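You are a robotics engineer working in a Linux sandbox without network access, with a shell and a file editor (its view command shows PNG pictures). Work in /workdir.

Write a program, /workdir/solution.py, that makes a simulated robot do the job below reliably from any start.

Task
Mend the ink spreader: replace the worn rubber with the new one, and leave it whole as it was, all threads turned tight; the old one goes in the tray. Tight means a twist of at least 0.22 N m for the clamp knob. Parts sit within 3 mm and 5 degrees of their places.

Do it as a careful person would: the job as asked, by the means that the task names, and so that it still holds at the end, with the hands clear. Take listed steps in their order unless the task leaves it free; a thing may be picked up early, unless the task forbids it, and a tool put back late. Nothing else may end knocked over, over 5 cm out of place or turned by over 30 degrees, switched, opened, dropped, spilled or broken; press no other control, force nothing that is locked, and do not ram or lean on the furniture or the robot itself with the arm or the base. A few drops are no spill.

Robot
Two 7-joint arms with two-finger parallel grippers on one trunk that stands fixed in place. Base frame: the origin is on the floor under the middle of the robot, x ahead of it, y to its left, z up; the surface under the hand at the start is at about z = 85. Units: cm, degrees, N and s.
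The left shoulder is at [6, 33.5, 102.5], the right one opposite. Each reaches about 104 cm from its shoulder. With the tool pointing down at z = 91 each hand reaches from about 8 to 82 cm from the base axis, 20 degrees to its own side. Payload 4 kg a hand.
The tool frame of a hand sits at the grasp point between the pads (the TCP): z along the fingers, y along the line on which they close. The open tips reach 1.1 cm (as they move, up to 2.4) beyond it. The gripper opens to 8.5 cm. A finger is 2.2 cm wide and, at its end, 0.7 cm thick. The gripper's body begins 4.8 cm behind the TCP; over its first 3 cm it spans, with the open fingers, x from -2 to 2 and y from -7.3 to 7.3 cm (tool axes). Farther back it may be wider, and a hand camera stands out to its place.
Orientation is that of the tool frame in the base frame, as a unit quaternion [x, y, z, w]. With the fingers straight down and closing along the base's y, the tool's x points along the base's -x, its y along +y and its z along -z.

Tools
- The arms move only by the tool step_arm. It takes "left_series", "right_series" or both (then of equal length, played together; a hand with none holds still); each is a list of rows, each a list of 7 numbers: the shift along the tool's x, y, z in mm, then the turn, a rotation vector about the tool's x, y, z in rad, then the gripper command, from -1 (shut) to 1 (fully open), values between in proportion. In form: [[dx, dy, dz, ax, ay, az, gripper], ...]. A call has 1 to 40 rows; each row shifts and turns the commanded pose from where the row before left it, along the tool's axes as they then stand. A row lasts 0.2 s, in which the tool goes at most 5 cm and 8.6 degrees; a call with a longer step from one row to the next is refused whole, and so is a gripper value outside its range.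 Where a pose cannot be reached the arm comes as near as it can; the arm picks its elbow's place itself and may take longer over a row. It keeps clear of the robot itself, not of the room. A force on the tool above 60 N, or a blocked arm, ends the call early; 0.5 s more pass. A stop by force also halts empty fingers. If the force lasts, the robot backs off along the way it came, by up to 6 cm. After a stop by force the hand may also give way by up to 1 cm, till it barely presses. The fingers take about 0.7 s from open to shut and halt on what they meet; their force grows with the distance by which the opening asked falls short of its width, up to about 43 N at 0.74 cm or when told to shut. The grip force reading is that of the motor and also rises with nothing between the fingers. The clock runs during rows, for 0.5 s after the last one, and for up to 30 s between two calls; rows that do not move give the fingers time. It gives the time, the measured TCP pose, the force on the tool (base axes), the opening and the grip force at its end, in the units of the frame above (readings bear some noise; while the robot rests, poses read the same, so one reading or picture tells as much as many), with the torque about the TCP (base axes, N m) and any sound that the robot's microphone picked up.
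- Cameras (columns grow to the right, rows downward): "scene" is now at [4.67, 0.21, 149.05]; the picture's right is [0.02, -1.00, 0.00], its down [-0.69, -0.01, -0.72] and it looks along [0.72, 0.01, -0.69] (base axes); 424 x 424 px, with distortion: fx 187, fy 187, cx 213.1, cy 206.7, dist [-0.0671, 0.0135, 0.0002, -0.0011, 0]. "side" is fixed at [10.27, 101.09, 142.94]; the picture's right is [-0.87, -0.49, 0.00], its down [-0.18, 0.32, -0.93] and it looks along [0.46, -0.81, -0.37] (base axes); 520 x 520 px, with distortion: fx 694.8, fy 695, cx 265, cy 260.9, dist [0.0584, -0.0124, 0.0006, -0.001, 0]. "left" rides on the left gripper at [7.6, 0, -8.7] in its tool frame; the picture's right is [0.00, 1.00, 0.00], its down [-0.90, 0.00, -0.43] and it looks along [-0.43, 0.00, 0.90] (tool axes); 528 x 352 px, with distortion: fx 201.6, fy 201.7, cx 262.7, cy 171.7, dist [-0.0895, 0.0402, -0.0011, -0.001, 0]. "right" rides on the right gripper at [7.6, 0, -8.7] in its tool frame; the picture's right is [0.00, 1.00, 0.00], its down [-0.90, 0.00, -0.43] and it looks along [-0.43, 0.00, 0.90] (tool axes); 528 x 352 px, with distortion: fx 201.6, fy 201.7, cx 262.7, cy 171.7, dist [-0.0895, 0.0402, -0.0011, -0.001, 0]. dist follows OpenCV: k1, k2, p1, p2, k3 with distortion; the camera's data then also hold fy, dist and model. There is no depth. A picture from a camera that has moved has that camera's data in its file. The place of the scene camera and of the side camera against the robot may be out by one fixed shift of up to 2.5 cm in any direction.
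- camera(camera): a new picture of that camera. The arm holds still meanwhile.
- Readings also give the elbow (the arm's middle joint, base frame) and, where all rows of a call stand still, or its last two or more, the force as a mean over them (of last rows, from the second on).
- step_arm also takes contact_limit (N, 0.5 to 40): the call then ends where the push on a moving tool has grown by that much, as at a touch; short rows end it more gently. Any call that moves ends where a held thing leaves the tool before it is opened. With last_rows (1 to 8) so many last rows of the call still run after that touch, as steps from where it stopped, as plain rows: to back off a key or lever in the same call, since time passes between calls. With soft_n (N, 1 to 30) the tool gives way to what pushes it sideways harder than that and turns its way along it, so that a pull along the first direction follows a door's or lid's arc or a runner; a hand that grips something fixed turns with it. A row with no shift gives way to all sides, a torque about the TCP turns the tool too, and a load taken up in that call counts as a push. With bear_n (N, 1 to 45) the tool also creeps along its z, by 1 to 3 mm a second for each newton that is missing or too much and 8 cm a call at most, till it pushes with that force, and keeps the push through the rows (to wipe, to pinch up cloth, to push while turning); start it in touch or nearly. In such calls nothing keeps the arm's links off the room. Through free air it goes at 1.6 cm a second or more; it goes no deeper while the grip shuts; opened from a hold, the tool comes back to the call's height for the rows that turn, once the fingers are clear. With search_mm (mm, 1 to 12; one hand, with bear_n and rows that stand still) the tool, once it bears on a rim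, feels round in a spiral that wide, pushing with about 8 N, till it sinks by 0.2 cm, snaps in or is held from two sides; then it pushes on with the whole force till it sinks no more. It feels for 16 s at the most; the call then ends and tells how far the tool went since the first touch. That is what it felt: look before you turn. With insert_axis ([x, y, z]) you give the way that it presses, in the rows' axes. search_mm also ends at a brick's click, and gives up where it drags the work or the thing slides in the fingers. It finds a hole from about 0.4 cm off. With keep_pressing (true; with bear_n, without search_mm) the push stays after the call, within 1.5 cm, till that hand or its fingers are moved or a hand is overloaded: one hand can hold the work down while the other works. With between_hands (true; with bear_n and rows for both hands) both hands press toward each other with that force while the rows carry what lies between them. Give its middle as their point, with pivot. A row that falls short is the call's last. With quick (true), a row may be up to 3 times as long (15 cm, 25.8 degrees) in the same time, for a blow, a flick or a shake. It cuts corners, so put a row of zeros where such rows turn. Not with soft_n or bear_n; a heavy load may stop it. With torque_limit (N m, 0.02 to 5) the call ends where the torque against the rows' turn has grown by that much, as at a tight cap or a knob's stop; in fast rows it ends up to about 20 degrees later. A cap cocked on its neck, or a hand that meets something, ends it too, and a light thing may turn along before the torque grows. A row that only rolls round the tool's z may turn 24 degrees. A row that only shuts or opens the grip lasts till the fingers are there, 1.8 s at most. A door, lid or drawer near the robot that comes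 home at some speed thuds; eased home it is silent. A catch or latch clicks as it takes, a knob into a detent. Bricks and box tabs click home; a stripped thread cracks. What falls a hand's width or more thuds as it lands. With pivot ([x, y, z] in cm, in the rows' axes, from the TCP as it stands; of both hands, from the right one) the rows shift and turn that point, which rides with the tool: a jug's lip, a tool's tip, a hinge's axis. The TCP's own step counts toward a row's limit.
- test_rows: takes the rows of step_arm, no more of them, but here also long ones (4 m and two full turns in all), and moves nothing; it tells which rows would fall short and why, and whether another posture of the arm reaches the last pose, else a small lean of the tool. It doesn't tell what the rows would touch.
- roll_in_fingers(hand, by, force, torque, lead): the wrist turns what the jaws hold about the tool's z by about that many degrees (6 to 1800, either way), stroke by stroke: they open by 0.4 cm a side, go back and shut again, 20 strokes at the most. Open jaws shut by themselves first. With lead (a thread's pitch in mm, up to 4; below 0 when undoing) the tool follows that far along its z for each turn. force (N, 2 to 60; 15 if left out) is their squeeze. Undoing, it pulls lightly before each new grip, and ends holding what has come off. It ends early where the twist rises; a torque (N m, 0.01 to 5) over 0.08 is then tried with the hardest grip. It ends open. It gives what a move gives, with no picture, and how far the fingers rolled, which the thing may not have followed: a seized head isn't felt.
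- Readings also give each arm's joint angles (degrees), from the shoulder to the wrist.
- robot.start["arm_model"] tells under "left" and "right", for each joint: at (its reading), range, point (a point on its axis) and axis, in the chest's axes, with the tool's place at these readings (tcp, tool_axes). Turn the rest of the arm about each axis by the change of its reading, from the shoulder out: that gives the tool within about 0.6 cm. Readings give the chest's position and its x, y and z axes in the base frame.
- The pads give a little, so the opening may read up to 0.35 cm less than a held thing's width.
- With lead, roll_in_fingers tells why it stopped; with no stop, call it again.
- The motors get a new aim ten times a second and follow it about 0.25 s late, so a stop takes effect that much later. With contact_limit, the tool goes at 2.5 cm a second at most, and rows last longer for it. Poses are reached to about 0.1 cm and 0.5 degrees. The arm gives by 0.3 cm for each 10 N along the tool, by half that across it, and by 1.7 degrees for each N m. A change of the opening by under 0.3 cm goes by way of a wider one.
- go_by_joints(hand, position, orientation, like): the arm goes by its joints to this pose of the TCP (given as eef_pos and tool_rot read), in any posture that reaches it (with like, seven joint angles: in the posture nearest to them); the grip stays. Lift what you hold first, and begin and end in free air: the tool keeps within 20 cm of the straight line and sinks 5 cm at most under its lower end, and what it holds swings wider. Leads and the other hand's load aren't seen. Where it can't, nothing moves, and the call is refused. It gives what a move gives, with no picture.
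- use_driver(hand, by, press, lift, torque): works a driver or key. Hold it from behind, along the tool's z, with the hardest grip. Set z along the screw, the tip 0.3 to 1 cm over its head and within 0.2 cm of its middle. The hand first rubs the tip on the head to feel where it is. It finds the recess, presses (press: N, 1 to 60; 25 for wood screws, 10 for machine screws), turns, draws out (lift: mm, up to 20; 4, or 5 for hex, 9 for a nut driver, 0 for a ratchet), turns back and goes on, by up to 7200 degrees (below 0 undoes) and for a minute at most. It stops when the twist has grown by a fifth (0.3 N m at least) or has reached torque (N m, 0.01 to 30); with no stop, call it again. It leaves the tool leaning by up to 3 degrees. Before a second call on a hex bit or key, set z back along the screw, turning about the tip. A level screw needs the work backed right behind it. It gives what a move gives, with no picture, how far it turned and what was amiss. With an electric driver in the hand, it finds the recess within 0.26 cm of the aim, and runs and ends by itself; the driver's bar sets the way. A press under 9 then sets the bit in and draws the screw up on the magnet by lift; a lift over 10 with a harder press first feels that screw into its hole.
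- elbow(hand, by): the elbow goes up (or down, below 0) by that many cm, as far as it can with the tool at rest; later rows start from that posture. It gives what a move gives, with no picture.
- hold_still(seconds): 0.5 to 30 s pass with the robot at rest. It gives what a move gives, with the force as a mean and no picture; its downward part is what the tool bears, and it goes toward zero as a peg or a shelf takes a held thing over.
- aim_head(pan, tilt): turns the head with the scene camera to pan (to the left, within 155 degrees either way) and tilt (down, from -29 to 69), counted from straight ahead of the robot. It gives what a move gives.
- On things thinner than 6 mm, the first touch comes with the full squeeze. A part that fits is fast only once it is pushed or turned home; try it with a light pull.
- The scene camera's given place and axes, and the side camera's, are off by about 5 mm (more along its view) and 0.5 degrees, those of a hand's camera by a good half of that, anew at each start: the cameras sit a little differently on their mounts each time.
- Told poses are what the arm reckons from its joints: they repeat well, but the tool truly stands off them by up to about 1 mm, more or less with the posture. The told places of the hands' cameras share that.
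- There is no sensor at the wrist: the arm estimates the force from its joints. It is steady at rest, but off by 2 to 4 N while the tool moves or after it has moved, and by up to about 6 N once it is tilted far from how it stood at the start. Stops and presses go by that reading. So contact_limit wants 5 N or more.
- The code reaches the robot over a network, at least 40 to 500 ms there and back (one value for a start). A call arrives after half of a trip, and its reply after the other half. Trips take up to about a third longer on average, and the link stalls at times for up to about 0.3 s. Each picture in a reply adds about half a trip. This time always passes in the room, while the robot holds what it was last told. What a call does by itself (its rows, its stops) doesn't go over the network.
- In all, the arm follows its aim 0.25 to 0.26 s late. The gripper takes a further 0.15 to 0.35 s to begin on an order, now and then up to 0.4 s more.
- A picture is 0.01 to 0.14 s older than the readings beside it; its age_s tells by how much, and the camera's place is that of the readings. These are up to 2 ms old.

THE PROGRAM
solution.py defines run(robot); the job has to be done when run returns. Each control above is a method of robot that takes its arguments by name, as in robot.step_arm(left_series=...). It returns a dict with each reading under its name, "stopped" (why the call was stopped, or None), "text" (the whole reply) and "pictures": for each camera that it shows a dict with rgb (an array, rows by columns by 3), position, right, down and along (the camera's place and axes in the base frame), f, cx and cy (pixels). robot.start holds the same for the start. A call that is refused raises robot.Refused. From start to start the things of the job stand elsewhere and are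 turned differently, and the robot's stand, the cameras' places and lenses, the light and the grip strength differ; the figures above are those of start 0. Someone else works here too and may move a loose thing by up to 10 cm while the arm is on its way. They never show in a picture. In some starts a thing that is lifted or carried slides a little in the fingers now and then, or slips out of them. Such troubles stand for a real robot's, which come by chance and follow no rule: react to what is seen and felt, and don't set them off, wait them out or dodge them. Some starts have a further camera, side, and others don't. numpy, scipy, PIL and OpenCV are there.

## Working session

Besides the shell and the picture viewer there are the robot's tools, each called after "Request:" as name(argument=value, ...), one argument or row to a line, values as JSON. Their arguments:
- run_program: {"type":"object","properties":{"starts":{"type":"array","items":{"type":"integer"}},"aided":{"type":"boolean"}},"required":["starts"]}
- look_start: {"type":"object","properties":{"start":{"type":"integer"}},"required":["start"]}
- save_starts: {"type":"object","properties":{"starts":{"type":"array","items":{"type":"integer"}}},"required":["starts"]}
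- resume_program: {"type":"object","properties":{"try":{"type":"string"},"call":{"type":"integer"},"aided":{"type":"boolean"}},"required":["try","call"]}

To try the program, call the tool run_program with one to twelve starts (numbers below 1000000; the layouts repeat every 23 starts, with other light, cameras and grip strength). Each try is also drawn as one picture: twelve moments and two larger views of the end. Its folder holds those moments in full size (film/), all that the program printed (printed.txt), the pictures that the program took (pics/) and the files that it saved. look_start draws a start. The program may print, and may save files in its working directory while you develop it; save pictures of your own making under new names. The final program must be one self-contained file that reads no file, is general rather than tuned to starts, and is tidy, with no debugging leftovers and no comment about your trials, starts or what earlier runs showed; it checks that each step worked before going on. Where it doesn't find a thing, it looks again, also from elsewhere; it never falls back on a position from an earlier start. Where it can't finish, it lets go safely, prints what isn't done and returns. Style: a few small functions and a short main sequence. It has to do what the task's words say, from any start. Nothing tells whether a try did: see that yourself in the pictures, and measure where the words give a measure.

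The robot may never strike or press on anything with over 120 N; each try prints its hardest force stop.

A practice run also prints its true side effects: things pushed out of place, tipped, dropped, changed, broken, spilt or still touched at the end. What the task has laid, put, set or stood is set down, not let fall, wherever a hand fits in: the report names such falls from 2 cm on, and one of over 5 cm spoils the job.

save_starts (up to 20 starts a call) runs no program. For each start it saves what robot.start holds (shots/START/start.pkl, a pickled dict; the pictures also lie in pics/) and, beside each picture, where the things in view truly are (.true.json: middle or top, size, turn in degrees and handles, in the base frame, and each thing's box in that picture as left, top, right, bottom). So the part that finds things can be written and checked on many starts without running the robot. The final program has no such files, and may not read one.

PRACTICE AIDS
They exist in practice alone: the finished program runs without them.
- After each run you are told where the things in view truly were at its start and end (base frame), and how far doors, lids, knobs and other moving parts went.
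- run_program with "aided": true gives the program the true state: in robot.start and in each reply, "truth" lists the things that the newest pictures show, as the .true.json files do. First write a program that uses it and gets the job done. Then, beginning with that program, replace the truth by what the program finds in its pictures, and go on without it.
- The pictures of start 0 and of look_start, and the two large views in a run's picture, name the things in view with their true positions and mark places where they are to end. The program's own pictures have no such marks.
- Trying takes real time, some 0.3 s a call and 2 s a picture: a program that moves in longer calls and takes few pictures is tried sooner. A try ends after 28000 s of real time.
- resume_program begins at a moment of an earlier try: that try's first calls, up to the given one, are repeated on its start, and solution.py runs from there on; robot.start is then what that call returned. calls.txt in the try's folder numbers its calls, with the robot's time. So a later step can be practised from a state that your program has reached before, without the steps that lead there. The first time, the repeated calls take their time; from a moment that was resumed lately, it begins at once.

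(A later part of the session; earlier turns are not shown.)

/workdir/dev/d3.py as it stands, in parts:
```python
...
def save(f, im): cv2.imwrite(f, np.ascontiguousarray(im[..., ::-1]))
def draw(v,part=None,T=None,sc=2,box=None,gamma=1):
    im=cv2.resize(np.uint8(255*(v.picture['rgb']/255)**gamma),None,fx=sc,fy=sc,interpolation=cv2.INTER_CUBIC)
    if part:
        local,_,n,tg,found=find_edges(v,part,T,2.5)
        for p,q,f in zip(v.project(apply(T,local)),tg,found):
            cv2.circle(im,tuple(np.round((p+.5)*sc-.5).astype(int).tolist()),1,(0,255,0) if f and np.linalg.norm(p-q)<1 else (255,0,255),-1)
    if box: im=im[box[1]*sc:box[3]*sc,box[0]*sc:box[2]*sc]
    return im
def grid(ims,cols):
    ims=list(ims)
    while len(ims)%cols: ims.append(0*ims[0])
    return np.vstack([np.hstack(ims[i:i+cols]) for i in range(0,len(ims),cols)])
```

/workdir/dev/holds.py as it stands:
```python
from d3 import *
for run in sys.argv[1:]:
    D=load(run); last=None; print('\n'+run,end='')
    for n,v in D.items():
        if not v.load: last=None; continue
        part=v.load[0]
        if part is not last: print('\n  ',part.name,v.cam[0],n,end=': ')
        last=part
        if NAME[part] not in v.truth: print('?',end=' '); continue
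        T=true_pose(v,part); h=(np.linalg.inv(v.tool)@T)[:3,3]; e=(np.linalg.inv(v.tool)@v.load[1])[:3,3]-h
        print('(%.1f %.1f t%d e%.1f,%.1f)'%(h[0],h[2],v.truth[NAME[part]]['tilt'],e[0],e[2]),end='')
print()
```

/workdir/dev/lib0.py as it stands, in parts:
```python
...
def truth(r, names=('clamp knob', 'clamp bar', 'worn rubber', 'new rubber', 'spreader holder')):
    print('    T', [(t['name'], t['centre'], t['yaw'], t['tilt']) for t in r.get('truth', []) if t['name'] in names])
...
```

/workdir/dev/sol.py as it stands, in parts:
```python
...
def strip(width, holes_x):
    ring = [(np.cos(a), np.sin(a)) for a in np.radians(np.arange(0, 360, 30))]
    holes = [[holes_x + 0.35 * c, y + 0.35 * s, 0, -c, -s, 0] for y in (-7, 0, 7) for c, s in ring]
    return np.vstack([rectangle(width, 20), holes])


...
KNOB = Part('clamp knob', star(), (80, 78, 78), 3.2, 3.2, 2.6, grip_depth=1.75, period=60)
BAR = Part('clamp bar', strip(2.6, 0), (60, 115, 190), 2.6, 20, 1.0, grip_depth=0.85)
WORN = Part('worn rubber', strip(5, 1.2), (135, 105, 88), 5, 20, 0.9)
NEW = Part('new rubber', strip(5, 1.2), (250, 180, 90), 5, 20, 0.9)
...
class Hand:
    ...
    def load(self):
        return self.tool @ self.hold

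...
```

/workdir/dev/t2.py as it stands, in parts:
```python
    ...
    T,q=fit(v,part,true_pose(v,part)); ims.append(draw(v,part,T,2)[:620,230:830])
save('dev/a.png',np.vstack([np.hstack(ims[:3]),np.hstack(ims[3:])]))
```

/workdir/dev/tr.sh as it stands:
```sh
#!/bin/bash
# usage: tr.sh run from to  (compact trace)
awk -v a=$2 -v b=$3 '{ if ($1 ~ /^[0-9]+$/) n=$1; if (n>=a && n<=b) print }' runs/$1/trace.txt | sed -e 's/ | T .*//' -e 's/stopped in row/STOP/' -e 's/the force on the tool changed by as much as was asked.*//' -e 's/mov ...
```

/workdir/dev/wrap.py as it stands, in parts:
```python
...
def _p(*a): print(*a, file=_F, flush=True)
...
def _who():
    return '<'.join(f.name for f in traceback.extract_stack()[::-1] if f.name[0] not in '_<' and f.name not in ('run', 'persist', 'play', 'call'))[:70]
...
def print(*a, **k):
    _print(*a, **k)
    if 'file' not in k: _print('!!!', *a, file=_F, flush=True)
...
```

```bash
cd /workdir; python dev/holds.py 017_start{0,2,3,4,7,9}; n=$(grep -B1 'slipped' runs/017_start4/trace.txt | head -1 | awk '{print $1}'); awk -v a=$((n-6)) -v b=$((n+32)) '{ if ($1 ~ /^[0-9]+$/) n=$1; if (n>=a && n<=b) print }' runs/017_start4/trace.txt | sed -e 's/| T .*worn/| worn/' -e 's/\(worn \[[^]]*\] [^ ]*\).*/\1/' -e 's/F \[.*Mz [^ ]*//' -e 's/<fetch_by.*//' | cut -c1-200
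```

```text
017_start0
   clamp knob l 51: (0.0 0.7 t1 e-0.1,-0.1)(-0.2 0.6 t1 e0.1,-0.1)
   clamp bar l 66: (-0.1 1.6 t0 e0.1,-0.1)(-0.0 1.5 t0 e0.0,-0.1)
   worn rubber l 83: (-0.0 1.3 t0 e0.0,-0.0)(-0.1 1.3 t0 e0.1,-0.0)(0.0 1.3 t0 e0.0,-0.2)
   new rubber r 106: (-0.1 1.4 t0 e0.0,-0.1)(-0.0 1.4 t0 e-0.0,-0.1)
   clamp bar l 128: (-0.0 1.6 t0 e0.0,-0.1)(-0.0 1.6 t0 e0.0,-0.1)
   clamp knob l 148: (0.0 0.6 t0 e-0.0,-0.0)(0.1 0.7 t0 e-0.1,0.2)
017_start2
   clamp knob l 51: (0.1 0.9 t1 e-0.1,0.1)(0.1 0.8 t1 e-0.1,0.2)
   clamp bar l 66: (-0.1 1.6 t0 e-0.0,-0.0)(-0.1 1.5 t0 e-0.0,0.0)
   worn rubber l 85: (-0.1 1.3 t0 e0.0,0.1)(-0.1 1.3 t0 e0.0,-0.0)(-0.0 1.4 t0 e-0.1,-0.0)
   new rubber r 108: (0.2 1.4 t0 e-0.1,-0.0)(0.1 1.3 t0 e-0.1,0.0)
   clamp bar l 133: (-0.1 1.5 t0 e-0.0,0.0)(-0.1 1.5 t1 e-0.0,0.0)
   clamp knob l 155: (-0.0 0.5 t0 e-0.0,0.1)(-0.1 0.6 t0 e0.0,-0.1)
017_start3
   clamp knob r 54: (-0.0 0.9 t2 e0.0,-0.1)(-0.1 1.3 t1 e0.1,-0.2)(-0.1 1.2 t1 e0.1,-0.2)
   clamp bar r 71: (0.1 1.6 t0 e-0.1,-0.0)(0.0 1.6 t0 e-0.0,0.0)
   worn rubber l 90: (-0.1 1.5 t0 e0.1,-0.1)(-0.0 1.5 t1 e0.1,0.0)(-0.0 1.4 t0 e0.0,0.0)
   new rubber r 115: (0.0 1.4 t0 e-0.1,-0.0)(0.2 1.3 t0 e-0.1,0.0)
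   clamp bar r 137: (0.2 1.5 t0 e-0.1,0.0)(0.1 1.6 t0 e-0.0,0.0)
   clamp knob r 159: (0.0 0.6 t0 e-0.0,-0.0)(0.0 1.0 t0 e-0.0,0.0)(0.0 1.1 t0 e-0.0,-0.1)
017_start4
   clamp knob l 54: (-0.0 0.3 t1 e0.0,-0.1)(-0.0 0.2 t1 e0.0,0.1)
   clamp bar l 69: (-0.1 1.6 t0 e0.1,-0.1)(-0.1 1.5 t1 e0.1,-0.0)
   worn rubber l 87: (-0.0 1.4 t0 e0.1,0.0)
   worn rubber l 115: (-0.1 1.8 t11 e0.0,-0.0)(-0.1 1.8 t0 e0.1,-0.1)(-0.1 1.8 t1 e0.1,-0.2)
   new rubber r 138: (0.1 1.4 t0 e-0.1,-0.1)(0.0 1.4 t0 e0.0,-0.1)
   clamp bar l 162: (-0.2 1.6 t0 e0.1,-0.0)(-0.1 1.6 t0 e0.1,-0.0)
   clamp knob l 185: (-0.1 0.6 t0 e0.1,0.0)(-0.1 0.6 t0 e0.1,-0.1)
017_start7
   clamp knob l 51: (-0.1 0.6 t1 e0.2,0.0)(-0.1 0.7 t1 e0.1,-0.1)
   clamp bar l 67: (0.1 1.5 t0 e-0.1,0.1)(0.0 1.4 t0 e-0.1,0.1)
   worn rubber l 84: (0.0 1.3 t0 e-0.1,0.1)(0.1 1.3 t0 e-0.1,0.0)(0.0 1.3 t0 e-0.0,-0.0)
   new rubber r 107: (-0.0 1.3 t0 e-0.0,0.1)(0.0 1.3 t0 e-0.0,0.1)
   clamp bar l 129: (0.1 1.6 t0 e-0.1,0.0)(0.1 1.6 t0 e-0.1,0.0)
   clamp knob l 149: (0.1 0.5 t0 e-0.1,0.1)(0.2 0.6 t0 e-0.1,0.2)
017_start9
   clamp knob l 52: (-0.1 0.5 t1 e0.1,0.0)(0.0 0.5 t1 e0.0,-0.1)
   clamp bar l 68: (0.1 1.6 t0 e-0.2,0.0)(0.1 1.6 t0 e-0.1,0.0)
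   worn rubber l 85: (0.2 1.3 t0 e-0.2,0.0)(0.3 1.3 t0 e-0.2,-0.0)(0.3 1.3 t0 e-0.2,-0.1)
   new rubber r 108: (-0.1 1.4 t0 e0.1,-0.0)(-0.1 1.3 t1 e0.1,0.0)
   clamp bar l 134: (0.1 1.6 t0 e-0.1,-0.0)(0.2 1.5 t0 e-0.2,0.0)
   clamp knob l 157: (0.1 0.6 t1 e-0.1,0.1)(0.0 0.6 t1 e-0.0,0.3)
 82 t346 l [60.68, 5.92, 90.45] az 270.3 op 6.34  move<reach<straddle<fetch
 83 t346 l [60.8, 5.85, 90.59] az 269.9 op 6.34  move<reach<straddle<fetch
 84 t348 l [60.72, 5.95, 89.25] az 270.4 op 6.34  move<lower<straddle<fetch
 85 t350 l [60.75, 5.96, 89.28] az 270.4 op 5.02  open_to<fetch
 86 t352 l [60.68, 5.88, 92.93] az 270.4 op 5.02  move<rise<fetch
      best_fit worn rubber [60.70 5.80 91.53 | 0.3 0.3] 0.86
 87 PIC fetch
 88 t354 l [63.67, 18.63, 92.95] az 270.4 op 0.00  move<reach<bring<scrap_worn_rubber stopped in row 9 (left hand): the held thing left the tool; the commanded pose is now the   
!!! Trouble: the worn rubber slipped out of the fingers.
 89 t356 l [63.62, 18.45, 95.51] az 270.3 op 0.00  move<rise<tidy_hands   
 90 t357 l [63.7, 18.56, 95.5] az 270.3 op 8.51  move<reach<travel<locate<scrap_worn_rubber   
 91 PIC locate<scrap_worn_rubber  | worn [63.6, 16.9, 88.8] -3.0/13
      search worn rubber [63.91 17.04 87.12 | 179.0 0.0] 0.33
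      search worn rubber [64.38 19.88 84.00 | -1.0 1.4] 0.4
      search worn rubber [66.52 26.77 84.56 | -174.5 4.9] 0.43
      search worn rubber [70.68 16.22 86.67 | 90.1 0.8] 0.46
      search worn rubber [63.66 16.83 89.11 | -2.5 9.0] 0.71
      search worn rubber [63.67 17.13 89.01 | -2.5 9.9] 0.52
      search worn rubber [63.65 16.86 89.19 | -2.5 8.9] 0.73
      search worn rubber [63.58 16.25 89.61 | -2.0 7.4] 0.46
 92 t360 l [63.69, 16.9, 95.57] az 267.7 op 8.51  move<reach<travel<locate<scrap_worn_rubber   
 93 PIC locate<scrap_worn_rubber  | worn [63.6, 16.9, 88.8] -3.0/13
      search worn rubber [63.61 16.70 89.19 | -1.4 0.0] 0.41
      search worn rubber [63.67 17.35 88.86 | -2.5 10.2] 0.64
      search worn rubber [63.67 17.31 88.88 | -2.5 10.7] 0.66
      search worn rubber [63.64 16.81 89.14 | -2.4 8.8] 0.78
      search worn rubber [63.64 16.82 89.17 | -2.4 8.9] 0.78
      search worn rubber [63.55 16.88 89.61 | -1.9 6.5] 0.57
      search worn rubber [63.31 16.91 91.17 | -0.3 3.7] 0.45
      search worn rubber [63.13 11.62 91.92 | -0.3 2.2] 0.42
 94 t364 l [63.57, 16.79, 95.49] az 267.2 op 8.51  move<reach<travel<locate<straddle<fetch
 95 PIC locate<straddle<fetch
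      search worn rubber [63.64 16.72 89.17 | -3.8 0.0] 0.36
      search worn rubber [63.66 17.37 88.84 | -2.4 9.8] 0.68
      search worn rubber [63.64 17.17 89.00 | -2.5 9.6] 0.69
      search worn rubber [63.62 16.83 89.16 | -2.4 8.5] 0.79
      search worn rubber [63.61 16.84 89.20 | -2.4 9.0] 0.8
      search worn rubber [63.52 16.91 89.69 | -1.8 6.0] 0.52
      search worn rubber [63.36 16.95 90.64 | -0.7 0.8] 0.5
      search worn rubber [63.08 11.93 91.95 | 179.5 1.2] 0.48
 96 t369 l [63.67, 17.07, 95.48] az 267.6 op 6.34  move<reach<straddle<fetch
 97 t372 l [63.55, 17.12, 91.71] az 267.7 op 6.34  move<lower<straddle<fetch
 98 PIC straddle<fetch
      fit worn rubber [63.61 16.84 89.20 | -2.6 9.0] [0.82 0.61]
 99 t372 l [63.65, 16.96, 91.82] az 267.5 op 6.34  move<reach<straddle<fetch
100 t374 l [63.59, 17.07, 90.55] az 267.5 op 6.34  move<lower<straddle<fetch
101 t376 l [63.23, 17.21, 91.39] az 266.8 op 0.00  open_to<fetch
!!! Trouble: the fingers did not close on the worn rubber.
102 t377 l [63.25, 17.19, 91.43] az 266.8 op 1.29  open_to<tidy_hands   
103 t379 l [63.22, 17.13, 95.49] az 266.8 op 1.29  move<rise<tidy_hands   
104 t380 l [63.62, 16.78, 95.54] az 267.6 op 8.51  move<reach<travel<locate<scrap_worn_rubber   
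105 PIC locate<scrap_worn_rubber  | worn [63.2, 16.7, 88.5] -7.0/11
      search worn rubber [63.21 16.60 89.20 | -5.9 0.0] 0.5
      search worn rubber [63.36 16.20 87.23 | -5.7 1.3] 0.63
      search worn rubber [63.24 16.70 88.95 | -6.8 10.5] 0.9
      search worn rubber [63.24 16.70 88.98 | -6.8 10.6] 0.94
      search worn rubber [63.24 16.70 88.98 | -6.8 10.6] 0.93
      search worn rubber [63.17 16.09 89.22 | -6.8 8.8] 0.66
      search worn rubber [62.86 15.07 91.23 | 172.9 13.5] 0.54
      search worn rubber [56.27 15.81 92.23 | -3.0 4.3] 0.44
106 t385 l [63.27, 16.78, 95.54] az 263.2 op 8.51  move<reach<travel<locate<straddle<fetch
107 PIC locate<straddle<fetch
      search worn rubber [63.10 14.68 88.98 | -5.0 0.0] 0.52
      search worn rubber [63.51 16.20 87.28 | -4.9 0.8] 0.59
      search worn rubber [63.28 16.67 88.91 | 173.4 10.2] 0.68
      search worn rubber [63.27 16.68 88.98 | -6.7 10.6] 0.91
      search worn rubber [63.27 16.69 88.99 | -6.8 10.7] 0.91
      search worn rubber [63.27 16.69 88.99 | 173.3 10.7] 0.73
      search worn rubber [62.95 16.84 91.03 | -4.7 2.1] 0.51
      search worn rubber [62.93 17.11 91.32 | -6.4 8.6] 0.43
108 t390 l [63.28, 16.95, 95.46] az 263.2 op 6.34  move<reach<straddle<fetch
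109 t392 l [63.3, 16.85, 91.56] az 263.2 op 6.34  move<lower<straddle<fetch
110 PIC straddle<fetch
      fit worn rubber [63.27 16.71 88.98 | -6.7 10.6] [0.91 0.95]
111 t393 l [63.26, 16.97, 91.54] az 263.2 op 6.34  move<reach<straddle<fetch
112 t394 l [63.35, 16.98, 90.49] az 263.7 op 6.34  move<lower<straddle<fetch
113 t396 l [63.28, 17.04, 90.75] az 263.7 op 5.02  open_to<fetch
114 t398 l [63.28, 16.98, 92.92] az 263.7 op 5.02  move<rise<fetch
      best_fit worn rubber [63.30 16.65 91.16 | -6.7 10.9] 0.77
      best_fit worn rubber [63.30 16.65 91.17 | -6.7 10.8] 0.79
115 PIC fetch
116 t401 l [65.57, 27.94, 93.31] az 270.3 op 5.02  move<reach<bring<scrap_worn_rubber   
      best_fit worn rubber [65.60 27.91 91.61 | -0.0 0.1] 0.86
117 PIC bring<scrap_worn_rubber load [65.60 27.91 91.61 | -0.0 0.1] hold [0.03, 0.01, -1.7, -0.62, 0.44, 89.63] | worn [65.6, 28.0, 91.1] 0.0/0
      best_fit tray [73.49 29.87 88.62 | 0.3 0.0] 0.93
      search tray [73.49 29.87 88.62 | 0.3 0.0] 0.93
118 t403 l [73.42, 29.85, 93.16] az 270.3 op 5.02  move<reach<bring<scrap_worn_rubber   
      best_fit worn rubber [73.49 29.87 91.51 | 0.1 0.1] 0.93
119 PIC bring<scrap_worn_rubber load [73.49 29.87 91.51 | 0.1 0.1] hold [-0.01, 0.05, -1.65, -0.65, 0.46, 89.77] | worn [73.4, 30.0, 90.9] 0.0/1
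      fit tray [73.52 29.87 88.62 | 0.6 0.0] [0.7 1. ]
120 t406 l [73.55, 29.89, 90.07] az 271.0 op 5.02  move<lower<scrap_worn_rubber   
```

```bash
cd /workdir && python - <<'EOF'
import pickle
f=open('runs/017_start4/log.pkl','rb')
while True:
    r=pickle.load(f)
    if r['n']==93: print(r['truth']['worn rubber'], r['truth'].get('clamp knob')); break
EOF
cat > dev/inject.py <<'EOF'


# ======== drop injection (development only)
_play, _rng, _budget = Hand.play, [None], [0]
def _play2(self, steps, **options):
    if _rng[0] is None: _rng[0] = np.random.default_rng(int(abs(self.robot.start['left_eef_pos'][0] * 1000 + self.robot.start['right_eef_pos'][1] * 100)) + SEED)
    if self.part and self.part in DROP and _budget[0] > 0 and 'bring' in _who() and len(steps) >= 3 and (self.part is KNOB or abs(self.hold[0, 3]) < 1.5):
        _budget[0] -= 1
        k, part = _rng[0].integers(0, len(steps) + 1), self.part
        rows = [[*map(float, 10 * s[:3]), *map(float, np.radians(s[3:])), -1.0 if i < k - 2 else (part.width + 0.9) / 4.25 - 1] for i, s in enumerate((list(steps) + [np.zeros(6)] * 4)[:k + 3])]
        self.robot.step_arm(**{f'{self.name}_series': rows[-40:]})
        _p('!!! injected drop of', part.name, k, len(steps))
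        return _play(self, [np.zeros(6)])
    return _play(self, steps, **options)
Hand.play = _play2
_persist = persist
def persist(bench, step, tries=9):
    _budget[0] = PER_STEP if step is not let_go else 0
    return _persist(bench, step, tries)
EOF
cat dev/sol.py dev/wrap.py dev/inject.py > solution.py; cat >> solution.py <<'EOF'
SEED, DROP, PER_STEP = 1, (BAR, WORN, NEW), 2
STEPS = STEPS[:-1]
EOF
python -c "import solution"; rm -f trace.txt
```

```text
{'name': 'worn rubber', 'centre': [63.6, 16.9, 88.8], 'size': [20.0, 5.0, 0.9], 'yaw': -93.0, 'tilt': 13, 'foot_top_z': [86.2, 91.4]} {'name': 'clamp knob', 'centre': [53.6, 22.0, 87.5], 'size': [3.7, 3.2, 2.6], 'yaw': 91.0, 'tilt': 0, 'foot_top_z': [86.2, 88.8]}
```

Request:
run_program(
  starts=[10,11,12,13,14,15],
  aided=true,
)

```text
start 10: the program ran to its end; ended at 1185 s after 438 calls; force stops 0; side effects: none; picture: runs/018_start10/film.png
truly, at the start (base frame, cm): new rubber middle [72.0, -28.0, 87.4], turned -90.0 degrees; clamp bar middle [62.0, -4.0, 88.4], turned -90.0 degrees; clamp knob middle [62.0, -4.0, 90.2], turned -90.0 degrees; worn rubber middle [60.8, -4.0, 87.4], turned -90.0 degrees; tray top [73.5, 20.0, 86.6], turned -90.0 degrees; spreader holder middle [64.7, -4.0, 87.9], turned -90.0 degrees; tray middle [73.5, 20.0, 87.4], turned -90.0 degrees; spreader parts board middle [65.0, -4.0, 86.0], turned -90.0 degrees; small squeegee middle [53.7, 52.0, 88.4], turned -90.0 degrees
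truly, at the end (base frame, cm): new rubber middle [72.0, -28.0, 87.4], turned -90.0 degrees; clamp bar middle [53.4, -4.0, 86.7], turned -90.0 degrees; clamp knob middle [53.6, -20.2, 87.5], turned -90.0 degrees; worn rubber middle [63.1, 5.1, 88.7], turned -89.0 degrees; tray top [73.5, 20.0, 86.6], turned -90.0 degrees; small squeegee middle [55.3, 52.0, 87.8], turned -90.0 degrees; sample screen middle [72.5, 52.0, 86.3], turned -90.0 degrees; tray middle [73.5, 20.0, 87.4], turned -90.0 degrees; front panel of the first station middle [42.7, -73.2, 85.0], its own corners [[38.8, -57.4, 85.0], [38.4, -87.5, 85.0], [49.0, -89.9, 85.0], [50.2, -58.0, 85.0]], 100% lying open; spreader holder middle [64.8, -4.0, 87.9], turned -90.0 degrees; spreader parts board middle [65.0, -4.0, 86.0], turned -90.0 degrees
Trouble: the clamp bar slipped out of the fingers.
Trouble: the fingers met something beside the clamp bar.
Trouble: the worn rubber slipped out of the fingers.
Trouble: the fingers did not close on the worn rubber.
Trouble: the fingers did not close on the worn rubber.
Trouble: the fingers did not close on the worn rubber.
Trouble: the worn rubber is no longer where it was seen.
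Trouble: the fingers did not close on the worn rubber.
Trouble: the fingers did not close on the worn rubber.
Trouble: the fingers did not close on the worn rubber.
Trouble: the worn rubber is no longer where it was seen.
Not done: put the worn rubber in the tray; fit the new rubber; fit the clamp bar.

start 11: the program ran to its end; ended at 632 s after 236 calls; force stops 0; side effects: none; picture: runs/018_start11/film.png
truly, at the start (base frame, cm): new rubber middle [72.0, -18.0, 87.4], turned -90.0 degrees; clamp bar middle [62.0, 6.0, 88.4], turned -90.0 degrees; clamp knob middle [62.0, 6.0, 90.2], turned -90.0 degrees; worn rubber middle [60.8, 6.0, 87.4], turned -90.0 degrees; tray top [73.5, 30.0, 86.6], turned -90.0 degrees; spreader holder middle [64.7, 6.0, 87.9], turned -90.0 degrees; spreader parts board middle [65.0, 6.0, 86.0], turned -90.0 degrees; tray middle [73.5, 30.0, 87.4], turned -90.0 degrees
truly, at the end (base frame, cm): new rubber middle [72.0, -18.0, 87.4], turned -90.0 degrees; clamp bar middle [53.5, 6.4, 86.7], turned -91.0 degrees; clamp knob middle [53.5, 21.8, 87.5], turned 88.0 degrees; worn rubber middle [62.7, 12.6, 89.0], turned -87.0 degrees; tray top [73.5, 30.0, 86.6], turned -90.0 degrees; small squeegee middle [53.7, 62.0, 88.4], turned -90.0 degrees; front panel of the first station middle [42.7, -63.2, 85.0], its own corners [[38.8, -47.5, 85.0], [38.4, -77.5, 85.0], [49.0, -79.9, 85.0], [50.2, -48.1, 85.0]], 100% lying open; tray middle [73.5, 30.0, 87.4], turned -90.0 degrees; middle panel of the first station middle [58.9, -64.7, 85.0], its own corners [[55.0, -49.2, 85.0], [54.7, -79.0, 85.0], [65.1, -81.0, 85.0], [66.4, -50.0, 85.0]], 100% lying open; first near wing screw middle [18.8, -64.6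, 87.5], turned to 0.0 degrees (shut 0.0, open 180.0); first near register stop middle [19.2, -64.6, 84.3], slid to 0.0 (shut -4.0, open 4.0); spreader holder middle [64.6, 6.0, 87.9], turned -90.0 degrees; spreader parts board middle [65.0, 6.0, 86.0], turned -90.0 degrees
truly, parts that move: first near wing screw turns from 0 (shut) to 180 (open) degrees: 0 at the start, 0 to 0 on the way, 0 at the end; first near register stop slides from -40 (shut) to 40 (open) mm: 0 at the start, 0 to 0 on the way, 0 at the end
Trouble: the clamp bar slipped out of the fingers.
Trouble: something lies where the clamp bar was to be put.
Trouble: something lies where the clamp bar was to be put.
Trouble: something lies where the clamp bar was to be put.
Trouble: the worn rubber slipped out of the fingers.
Trouble: the worn rubber is no longer where it was seen.
Trouble: the fingers did not close on the worn rubber.
Trouble: the fingers did not close on the worn rubber.
Trouble: the fingers did not close on the worn rubber.
Trouble: the fingers did not close on the worn rubber.
Trouble: the fingers did not close on the worn rubber.
Trouble: the worn rubber is no longer where it was seen.
Trouble: the worn rubber is no longer where it was seen.
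Not done: put the worn rubber in the tray; fit the new rubber; fit the clamp bar.

start 12: the program ran to its end; ended at 469 s after 154 calls; force stops 0; side effects: none; picture: runs/018_start12/film.png
truly, at the start (base frame, cm): new rubber middle [72.0, -13.0, 87.4], turned -90.0 degrees; clamp bar middle [62.0, 11.0, 88.4], turned -90.0 degrees; clamp knob middle [62.0, 11.0, 90.2], turned -90.0 degrees; worn rubber middle [60.8, 11.0, 87.4], turned -90.0 degrees; tray top [73.5, 35.0, 86.6], turned -90.0 degrees; spreader holder middle [64.7, 11.0, 87.9], turned -90.0 degrees; spreader parts board middle [65.0, 11.0, 86.0], turned -90.0 degrees
truly, at the end (base frame, cm): new rubber middle [72.1, -13.0, 87.4], turned -90.0 degrees; clamp bar middle [61.3, 10.9, 89.2], turned -90.0 degrees; clamp knob middle [53.4, 26.9, 87.5], turned 90.0 degrees; worn rubber middle [60.9, 11.0, 87.4], turned -90.0 degrees; tray top [73.6, 35.0, 86.6], turned -90.0 degrees; front panel of the first station middle [42.7, -58.2, 85.0], its own corners [[38.8, -42.5, 85.0], [38.4, -72.5, 85.0], [49.0, -74.9, 85.0], [50.2, -43.1, 85.0]], 100% lying open; middle panel of the first station middle [58.9, -59.7, 85.0], its own corners [[55.0, -44.2, 85.0], [54.7, -74.0, 85.0], [65.1, -76.0, 85.0], [66.4, -45.0, 85.0]], 100% lying open; tray middle [73.6, 35.0, 87.4], turned -90.0 degrees; small squeegee middle [53.7, 67.0, 88.4], turned -90.0 degrees; spreader holder middle [64.8, 11.0, 87.9], turned -90.0 degrees; spreader parts board middle [65.1, 11.0, 86.0], turned -90.0 degrees
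truly, parts that move: first near register stop slides from -40 (shut) to 40 (open) mm: 0 at the start, 0 to 0 on the way, 0 at the end
Trouble: the clamp bar slipped out of the fingers.
Trouble: the fingers did not close on the clamp bar.
Trouble: the fingers did not close on the clamp bar.
Trouble: the fingers did not close on the clamp bar.
Trouble: the fingers met something beside the clamp bar.
Trouble: the fingers met something beside the clamp bar.
Trouble: the fingers met something beside the clamp bar.
Trouble: the fingers met something beside the clamp bar.
Trouble: the clamp bar is no longer where it was seen.
Not done: take the clamp bar off; put the worn rubber in the tray; fit the new rubber; fit the clamp bar.

start 13: the program ran to its end; ended at 442 s after 147 calls; force stops 0; side effects: none; picture: runs/018_start13/film.png
truly, at the start (base frame, cm): new rubber middle [72.0, -18.0, 87.4], turned -90.0 degrees; clamp bar middle [62.0, 6.0, 88.4], turned -90.0 degrees; clamp knob middle [62.0, 6.0, 90.2], turned -90.0 degrees; worn rubber middle [60.8, 6.0, 87.4], turned -90.0 degrees; tray top [73.5, 30.0, 86.6], turned -90.0 degrees; spreader holder middle [64.7, 6.0, 87.9], turned -90.0 degrees; spreader parts board middle [65.0, 6.0, 86.0], turned -90.0 degrees; tray middle [73.5, 30.0, 87.4], turned -90.0 degrees
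truly, at the end (base frame, cm): new rubber middle [72.0, -18.0, 87.4], turned -90.0 degrees; clamp bar middle [56.1, 6.1, 86.7], turned -90.0 degrees; clamp knob middle [53.5, 21.9, 87.5], turned 89.0 degrees; worn rubber middle [60.8, 6.0, 87.4], turned -90.0 degrees; tray top [73.5, 30.0, 86.6], turned -90.0 degrees; small squeegee middle [53.7, 62.0, 88.4], turned -90.0 degrees; front panel of the first station middle [42.7, -63.2, 85.0], its own corners [[38.8, -47.5, 85.0], [38.4, -77.5, 85.0], [49.0, -79.9, 85.0], [50.2, -48.1, 85.0]], 100% lying open; tray middle [73.5, 30.0, 87.4], turned -90.0 degrees; middle panel of the first station middle [58.9, -64.7, 85.0], its own corners [[55.0, -49.2, 85.0], [54.7, -79.0, 85.0], [65.1, -81.0, 85.0], [66.4, -50.0, 85.0]], 100% lying open; spreader holder middle [64.7, 6.0, 87.9], turned -90.0 degrees; spreader parts board middle [65.0, 6.0, 86.0], turned -90.0 degrees; sample screen middle [72.5, 62.0, 86.3], turned -90.0 degrees
Trouble: the clamp bar slipped out of the fingers.
Trouble: the fingers met something beside the clamp bar.
Trouble: the fingers met something beside the clamp bar.
Trouble: the fingers met something beside the clamp bar.
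Trouble: the fingers met something beside the clamp bar.
Trouble: the fingers met something beside the clamp bar.
Trouble: the fingers met something beside the clamp bar.
Trouble: the fingers met something beside the clamp bar.
Trouble: the fingers met something beside the clamp bar.
Not done: take the clamp bar off; put the worn rubber in the tray; fit the new rubber; fit the clamp bar.

start 14: the program ran to its end; ended at 1037 s after 384 calls; force stops 0; side effects: none; picture: runs/018_start14/film.png
truly, at the start (base frame, cm): new rubber middle [72.0, -23.0, 87.4], turned -90.0 degrees; clamp bar middle [62.0, 1.0, 88.4], turned -90.0 degrees; clamp knob middle [62.0, 1.0, 90.2], turned -90.0 degrees; worn rubber middle [60.8, 1.0, 87.4], turned -90.0 degrees; tray top [73.5, 25.0, 86.6], turned -90.0 degrees; spreader holder middle [64.7, 1.0, 87.9], turned -90.0 degrees; spreader parts board middle [65.0, 1.0, 86.0], turned -90.0 degrees
truly, at the end (base frame, cm): new rubber middle [72.1, -23.1, 87.4], turned -90.0 degrees; clamp bar middle [53.7, 0.9, 86.7], turned -90.0 degrees; clamp knob middle [53.6, 17.1, 87.5], turned 90.0 degrees; worn rubber middle [59.4, 2.1, 88.1], turned -98.0 degrees; tray top [73.6, 25.0, 86.6], turned -90.0 degrees; small squeegee middle [53.7, 57.0, 88.4], turned -90.0 degrees; front panel of the first station middle [42.7, -68.2, 85.0], its own corners [[38.8, -52.5, 85.0], [38.4, -82.5, 85.0], [49.0, -84.9, 85.0], [50.2, -53.1, 85.0]], 100% lying open; tray middle [73.6, 25.0, 87.4], turned -90.0 degrees; sample screen middle [72.5, 57.0, 86.3], turned -90.0 degrees; middle panel of the first station middle [58.9, -69.7, 85.0], its own corners [[55.0, -54.2, 85.0], [54.7, -84.0, 85.0], [65.1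, -86.0, 85.0], [66.4, -55.0, 85.0]], 100% lying open
Trouble: the clamp bar slipped out of the fingers.
Trouble: the fingers met something beside the clamp bar.
Trouble: the fingers met something beside the clamp bar.
Trouble: the fingers met something beside the clamp bar.
Trouble: the worn rubber slipped out of the fingers.
Trouble: the fingers met something beside the worn rubber.
Trouble: the fingers did not close on the worn rubber.
Trouble: the fingers did not close on the worn rubber.
Trouble: the fingers did not close on the worn rubber.
Trouble: the fingers did not close on the worn rubber.
Trouble: the fingers did not close on the worn rubber.
Trouble: the fingers did not close on the worn rubber.
Trouble: the fingers did not close on the worn rubber.
Not done: put the worn rubber in the tray; fit the new rubber; fit the clamp bar.

start 15: the program ran to its end; ended at 555 s after 182 calls; force stops 0; side effects: none; picture: runs/018_start15/film.png
truly, at the start (base frame, cm): new rubber middle [72.0, -23.0, 87.4], turned -90.0 degrees; clamp bar middle [62.0, 1.0, 88.4], turned -90.0 degrees; clamp knob middle [62.0, 1.0, 90.2], turned -90.0 degrees; worn rubber middle [60.8, 1.0, 87.4], turned -90.0 degrees; tray top [73.5, 25.0, 86.6], turned -90.0 degrees; spreader holder middle [64.7, 1.0, 87.9], turned -90.0 degrees; spreader parts board middle [65.0, 1.0, 86.0], turned -90.0 degrees; tray middle [73.5, 25.0, 87.4], turned -90.0 degrees; small squeegee middle [53.7, 57.0, 88.4], turned -90.0 degrees
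truly, at the end (base frame, cm): new rubber middle [71.8, -23.0, 87.4], turned -90.0 degrees; clamp bar middle [61.1, 1.1, 89.2], turned -90.0 degrees; clamp knob middle [53.4, 17.2, 87.5], turned 90.0 degrees; worn rubber middle [60.6, 1.1, 87.4], turned -90.0 degrees; tray top [73.3, 25.0, 86.6], turned -90.0 degrees; small squeegee middle [53.7, 57.0, 88.4], turned -90.0 degrees; front panel of the first station middle [42.7, -68.2, 85.0], its own corners [[38.8, -52.5, 85.0], [38.4, -82.5, 85.0], [49.0, -84.9, 85.0], [50.2, -53.1, 85.0]], 100% lying open; tray middle [73.3, 25.0, 87.4], turned -90.0 degrees; sample screen middle [72.5, 57.0, 86.3], turned -90.0 degrees; middle panel of the first station middle [58.9, -69.7, 85.0], its own corners [[55.0, -54.2, 85.0], [54.7, -84.0, 85.0], [65.1, -86.0, 85.0], [66.4, -55.0, 85.0]], 100% lying open
Trouble: the clamp bar slipped out of the fingers.
Trouble: the clamp bar is nowhere to be seen.
Trouble: the fingers did not close on the clamp bar.
Trouble: the fingers did not close on the clamp bar.
Trouble: the fingers did not close on the clamp bar.
Trouble: the fingers did not close on the clamp bar.
Trouble: the fingers did not close on the clamp bar.
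Trouble: the fingers did not close on the clamp bar.
Trouble: the fingers did not close on the clamp bar.
Not done: take the clamp bar off; put the worn rubber in the tray; fit the new rubber; fit the clamp bar.
```

```bash
cat > /workdir/dev/t.py <<'EOF'
from d3 import *
import re
ims=[]
for s in (10,11,12,13,14,15):
    run=f'018_start{s}'; D=load(run); n=0; 
    for line in open(f'runs/{run}/trace.txt'):
        m=re.match(r'\s*(\d+) ',line)
        if m: n=int(m[1])
        if 'injected' in line:
            name=' '.join(line.split()[4:6]); v=D[min(k for k in D if k>n)]; t=v.truth[name]
            print(s,n,line.strip()[21:],t['centre'],t['yaw']+90,t['tilt'],t['foot_top_z'],'y0',v.truth['spreader holder']['centre'][1])
            im=draw(v,None,None,1,(130,0,400,330),0.8); cv2.putText(im,f'{s}:{v.n}',(5,20),0,0.6,(255,255,0),2); ims.append(im)
save('dev/a.png',grid(ims,5))
EOF
cd /workdir && python dev/t.py
```

```text
10 67 clamp bar 3 5 [59.1, -4.0, 88.4] 0.0 0 [87.9, 88.9] y0 -4.0
10 109 worn rubber 6 12 [63.1, 5.1, 88.7] 1.0 17 [86.2, 91.3] y0 -4.0
11 70 clamp bar 0 5 [54.9, 6.1, 86.7] -1.0 0 [86.2, 87.2] y0 6.0
11 125 worn rubber 4 12 [62.7, 12.6, 89.0] 3.0 33 [86.5, 91.6] y0 6.0
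12 74 clamp bar 0 5 [60.7, 11.0, 89.3] 0.0 63 [87.9, 90.7] y0 11.0
13 68 clamp bar 4 5 [56.1, 6.1, 86.7] 0.0 0 [86.2, 87.2] y0 6.0
14 70 clamp bar 1 5 [59.7, 0.9, 88.4] 0.0 0 [87.9, 88.9] y0 1.0
14 132 worn rubber 2 12 [59.4, 2.2, 88.3] -10.0 32 [86.2, 90.4] y0 1.0
15 69 clamp bar 1 5 [60.5, 1.1, 89.2] 0.0 43 [87.9, 90.4] y0 1.0
```

View /workdir/dev/a.png

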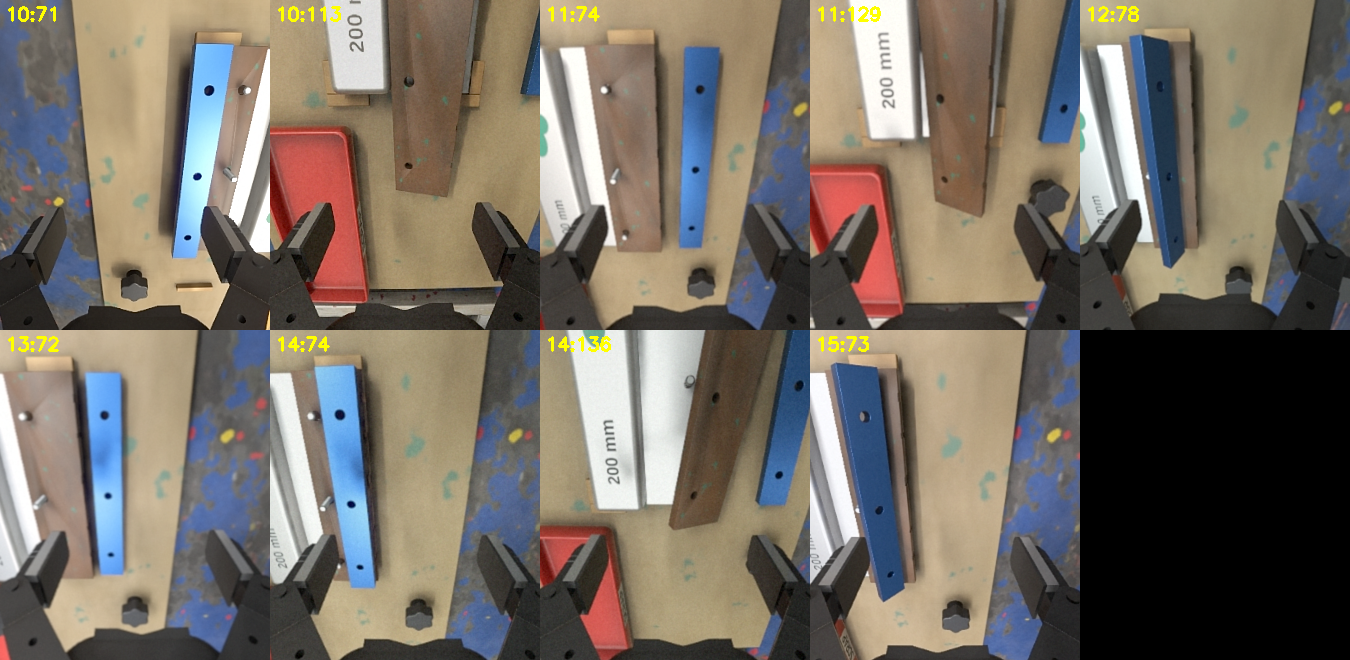

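```bash
cd /workdir && dev/tr.sh 018_start11 74 92 150 | grep -v -e 'reach<' | sed -e 's/F \[.*Mz [^ ]*//' ; grep -m1 ' 86 PIC\| 85 PIC\| 84 PIC' runs/018_start11/trace.txt | sed 's/.*| T//' | cut -c1-100; python dev/holds.py 018_start11 018_start14 018_start10 | grep -v knob | cut -c1-250; grep -h squeegee runs/018_start10/printed.txt | head -2
```

```text
 74 PIC locate<straddle<fetch<lay_aside 
      search clamp bar [54.91 6.05 87.18 | -0.6 0.0] 1.0
 76 PIC locate<straddle<fetch<lay_aside 
      search clamp bar [54.91 6.03 87.18 | -0.5 0.0] 1.0
 78 t346 l [54.84, -2.41, 90.05] az 269.6 op 3.93  lower<straddle<fetch<lay_aside   
 79 PIC straddle<fetch<lay_aside 
      fit clamp bar [54.85 6.14 87.18 | -0.4 0.0] [1.   0.71]
 81 t349 l [54.8, -2.41, 88.67] az 269.6 op 3.93  lower<straddle<fetch<lay_aside   
 82 t350 l [54.81, -2.41, 88.67] az 269.6 op 2.61  open_to<fetch<lay_aside   
 83 t353 l [54.82, -2.4, 93.11] az 269.6 op 2.61  rise<fetch<lay_aside   
      best_fit clamp bar [54.85 6.13 91.50 | -0.5 1.0] 0.57
      best_fit clamp bar [54.82 5.70 91.12 | -0.1 7.5] 0.63
 84 PIC fetch<lay_aside load [54.82 5.70 91.12 | -0.1 7.5] hold [-8.1, -0.05, -1.98, -5.88, -5.81, 90.19]
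      best_fit clamp bar [53.45 6.06 91.75 | 0.2 2.6] 0.61
      best_fit clamp bar [53.48 5.55 91.38 | -0.3 4.0] 0.64
 86 PIC bring<lay_aside load [53.48 5.55 91.38 | -0.3 4.0] hold [-7.71, -0.06, -2.1, -8.93, -8.97, 89.65]
      best_fit clamp bar [53.47 6.33 91.89 | 0.3 5.6] 0.63
      best_fit clamp bar [53.48 6.23 91.80 | 0.2 4.2] 0.66
 88 PIC bring<lay_aside load [53.48 6.23 91.80 | 0.2 4.2] hold [-8.08, -0.04, -1.98, -5.87, -5.82, 90.32]
      best_fit clamp bar [53.39 6.05 91.82 | 0.2 2.9] 0.63
      best_fit clamp bar [53.41 5.64 91.49 | -0.1 2.6] 0.64
 90 PIC bring<lay_aside load [53.41 5.64 91.49 | -0.1 2.6] hold [-7.75, -0.06, -2.03, -7.84, -7.9, 89.84]
 91 t362 l [53.41, -2.25, 88.9] az 269.5 op 2.61  lower<set_down<lay_aside STOP 17 (left hand): 
 92 t364 l [53.41, -2.24, 88.9] az 269.5 op 2.61  lower<set_down<lay_aside STOP 4 (left hand): 
!!! Trouble: something lies where the clamp bar was to be put.
 new [72.0, -18.0, 87.4] 0.0/0 bar [54.9, 6.1, 91.1] -1.0/0 knob [53.5, 21.8, 87.5] 178.0/0 worn [60

018_start11
   clamp bar l 69: (0.0 1.6 t0 e0.0,-0.0)
   clamp bar l 84: (-8.5 1.5 t0 e0.4,0.5)(-8.6 1.5 t8 e0.8,0.6)(-8.7 1.5 t12 e0.6,0.5)(-8.5 1.4 t8 e0.7,0.6)(-8.6 1.5 t10 e0.6,0.5)(-8.6 1.4 t8 e0.7,0.6)(-8.6 1.5 t10 e1.0,0.6)(-8.6 1.5 t11 e0.8,0.6)(-8.6 1.5 t11 e0.5,0.5)(-8.6 1.4 t7 e0.4,0.5)
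   worn rubber l 124: (-0.1 1.4 t1 e-0.0,0.0)
018_start14
   clamp bar l 69: (0.1 1.5 t0 e-0.1,0.0)
   clamp bar l 112: (-2.9 1.6 t1 e-0.1,-0.0)(-2.9 1.5 t1 e-0.1,-0.0)
   worn rubber l 131: (0.2 1.4 t0 e-0.1,0.0)
018_start10
   clamp bar r 66: (0.0 1.5 t0 e-0.0,0.0)
   clamp bar r 90: (-6.0 1.6 t0 e-0.0,-0.0)(-6.0 1.6 t0 e-0.0,0.0)
   worn rubber l 108: (-0.2 1.4 t0 e0.1,-0.0)
```

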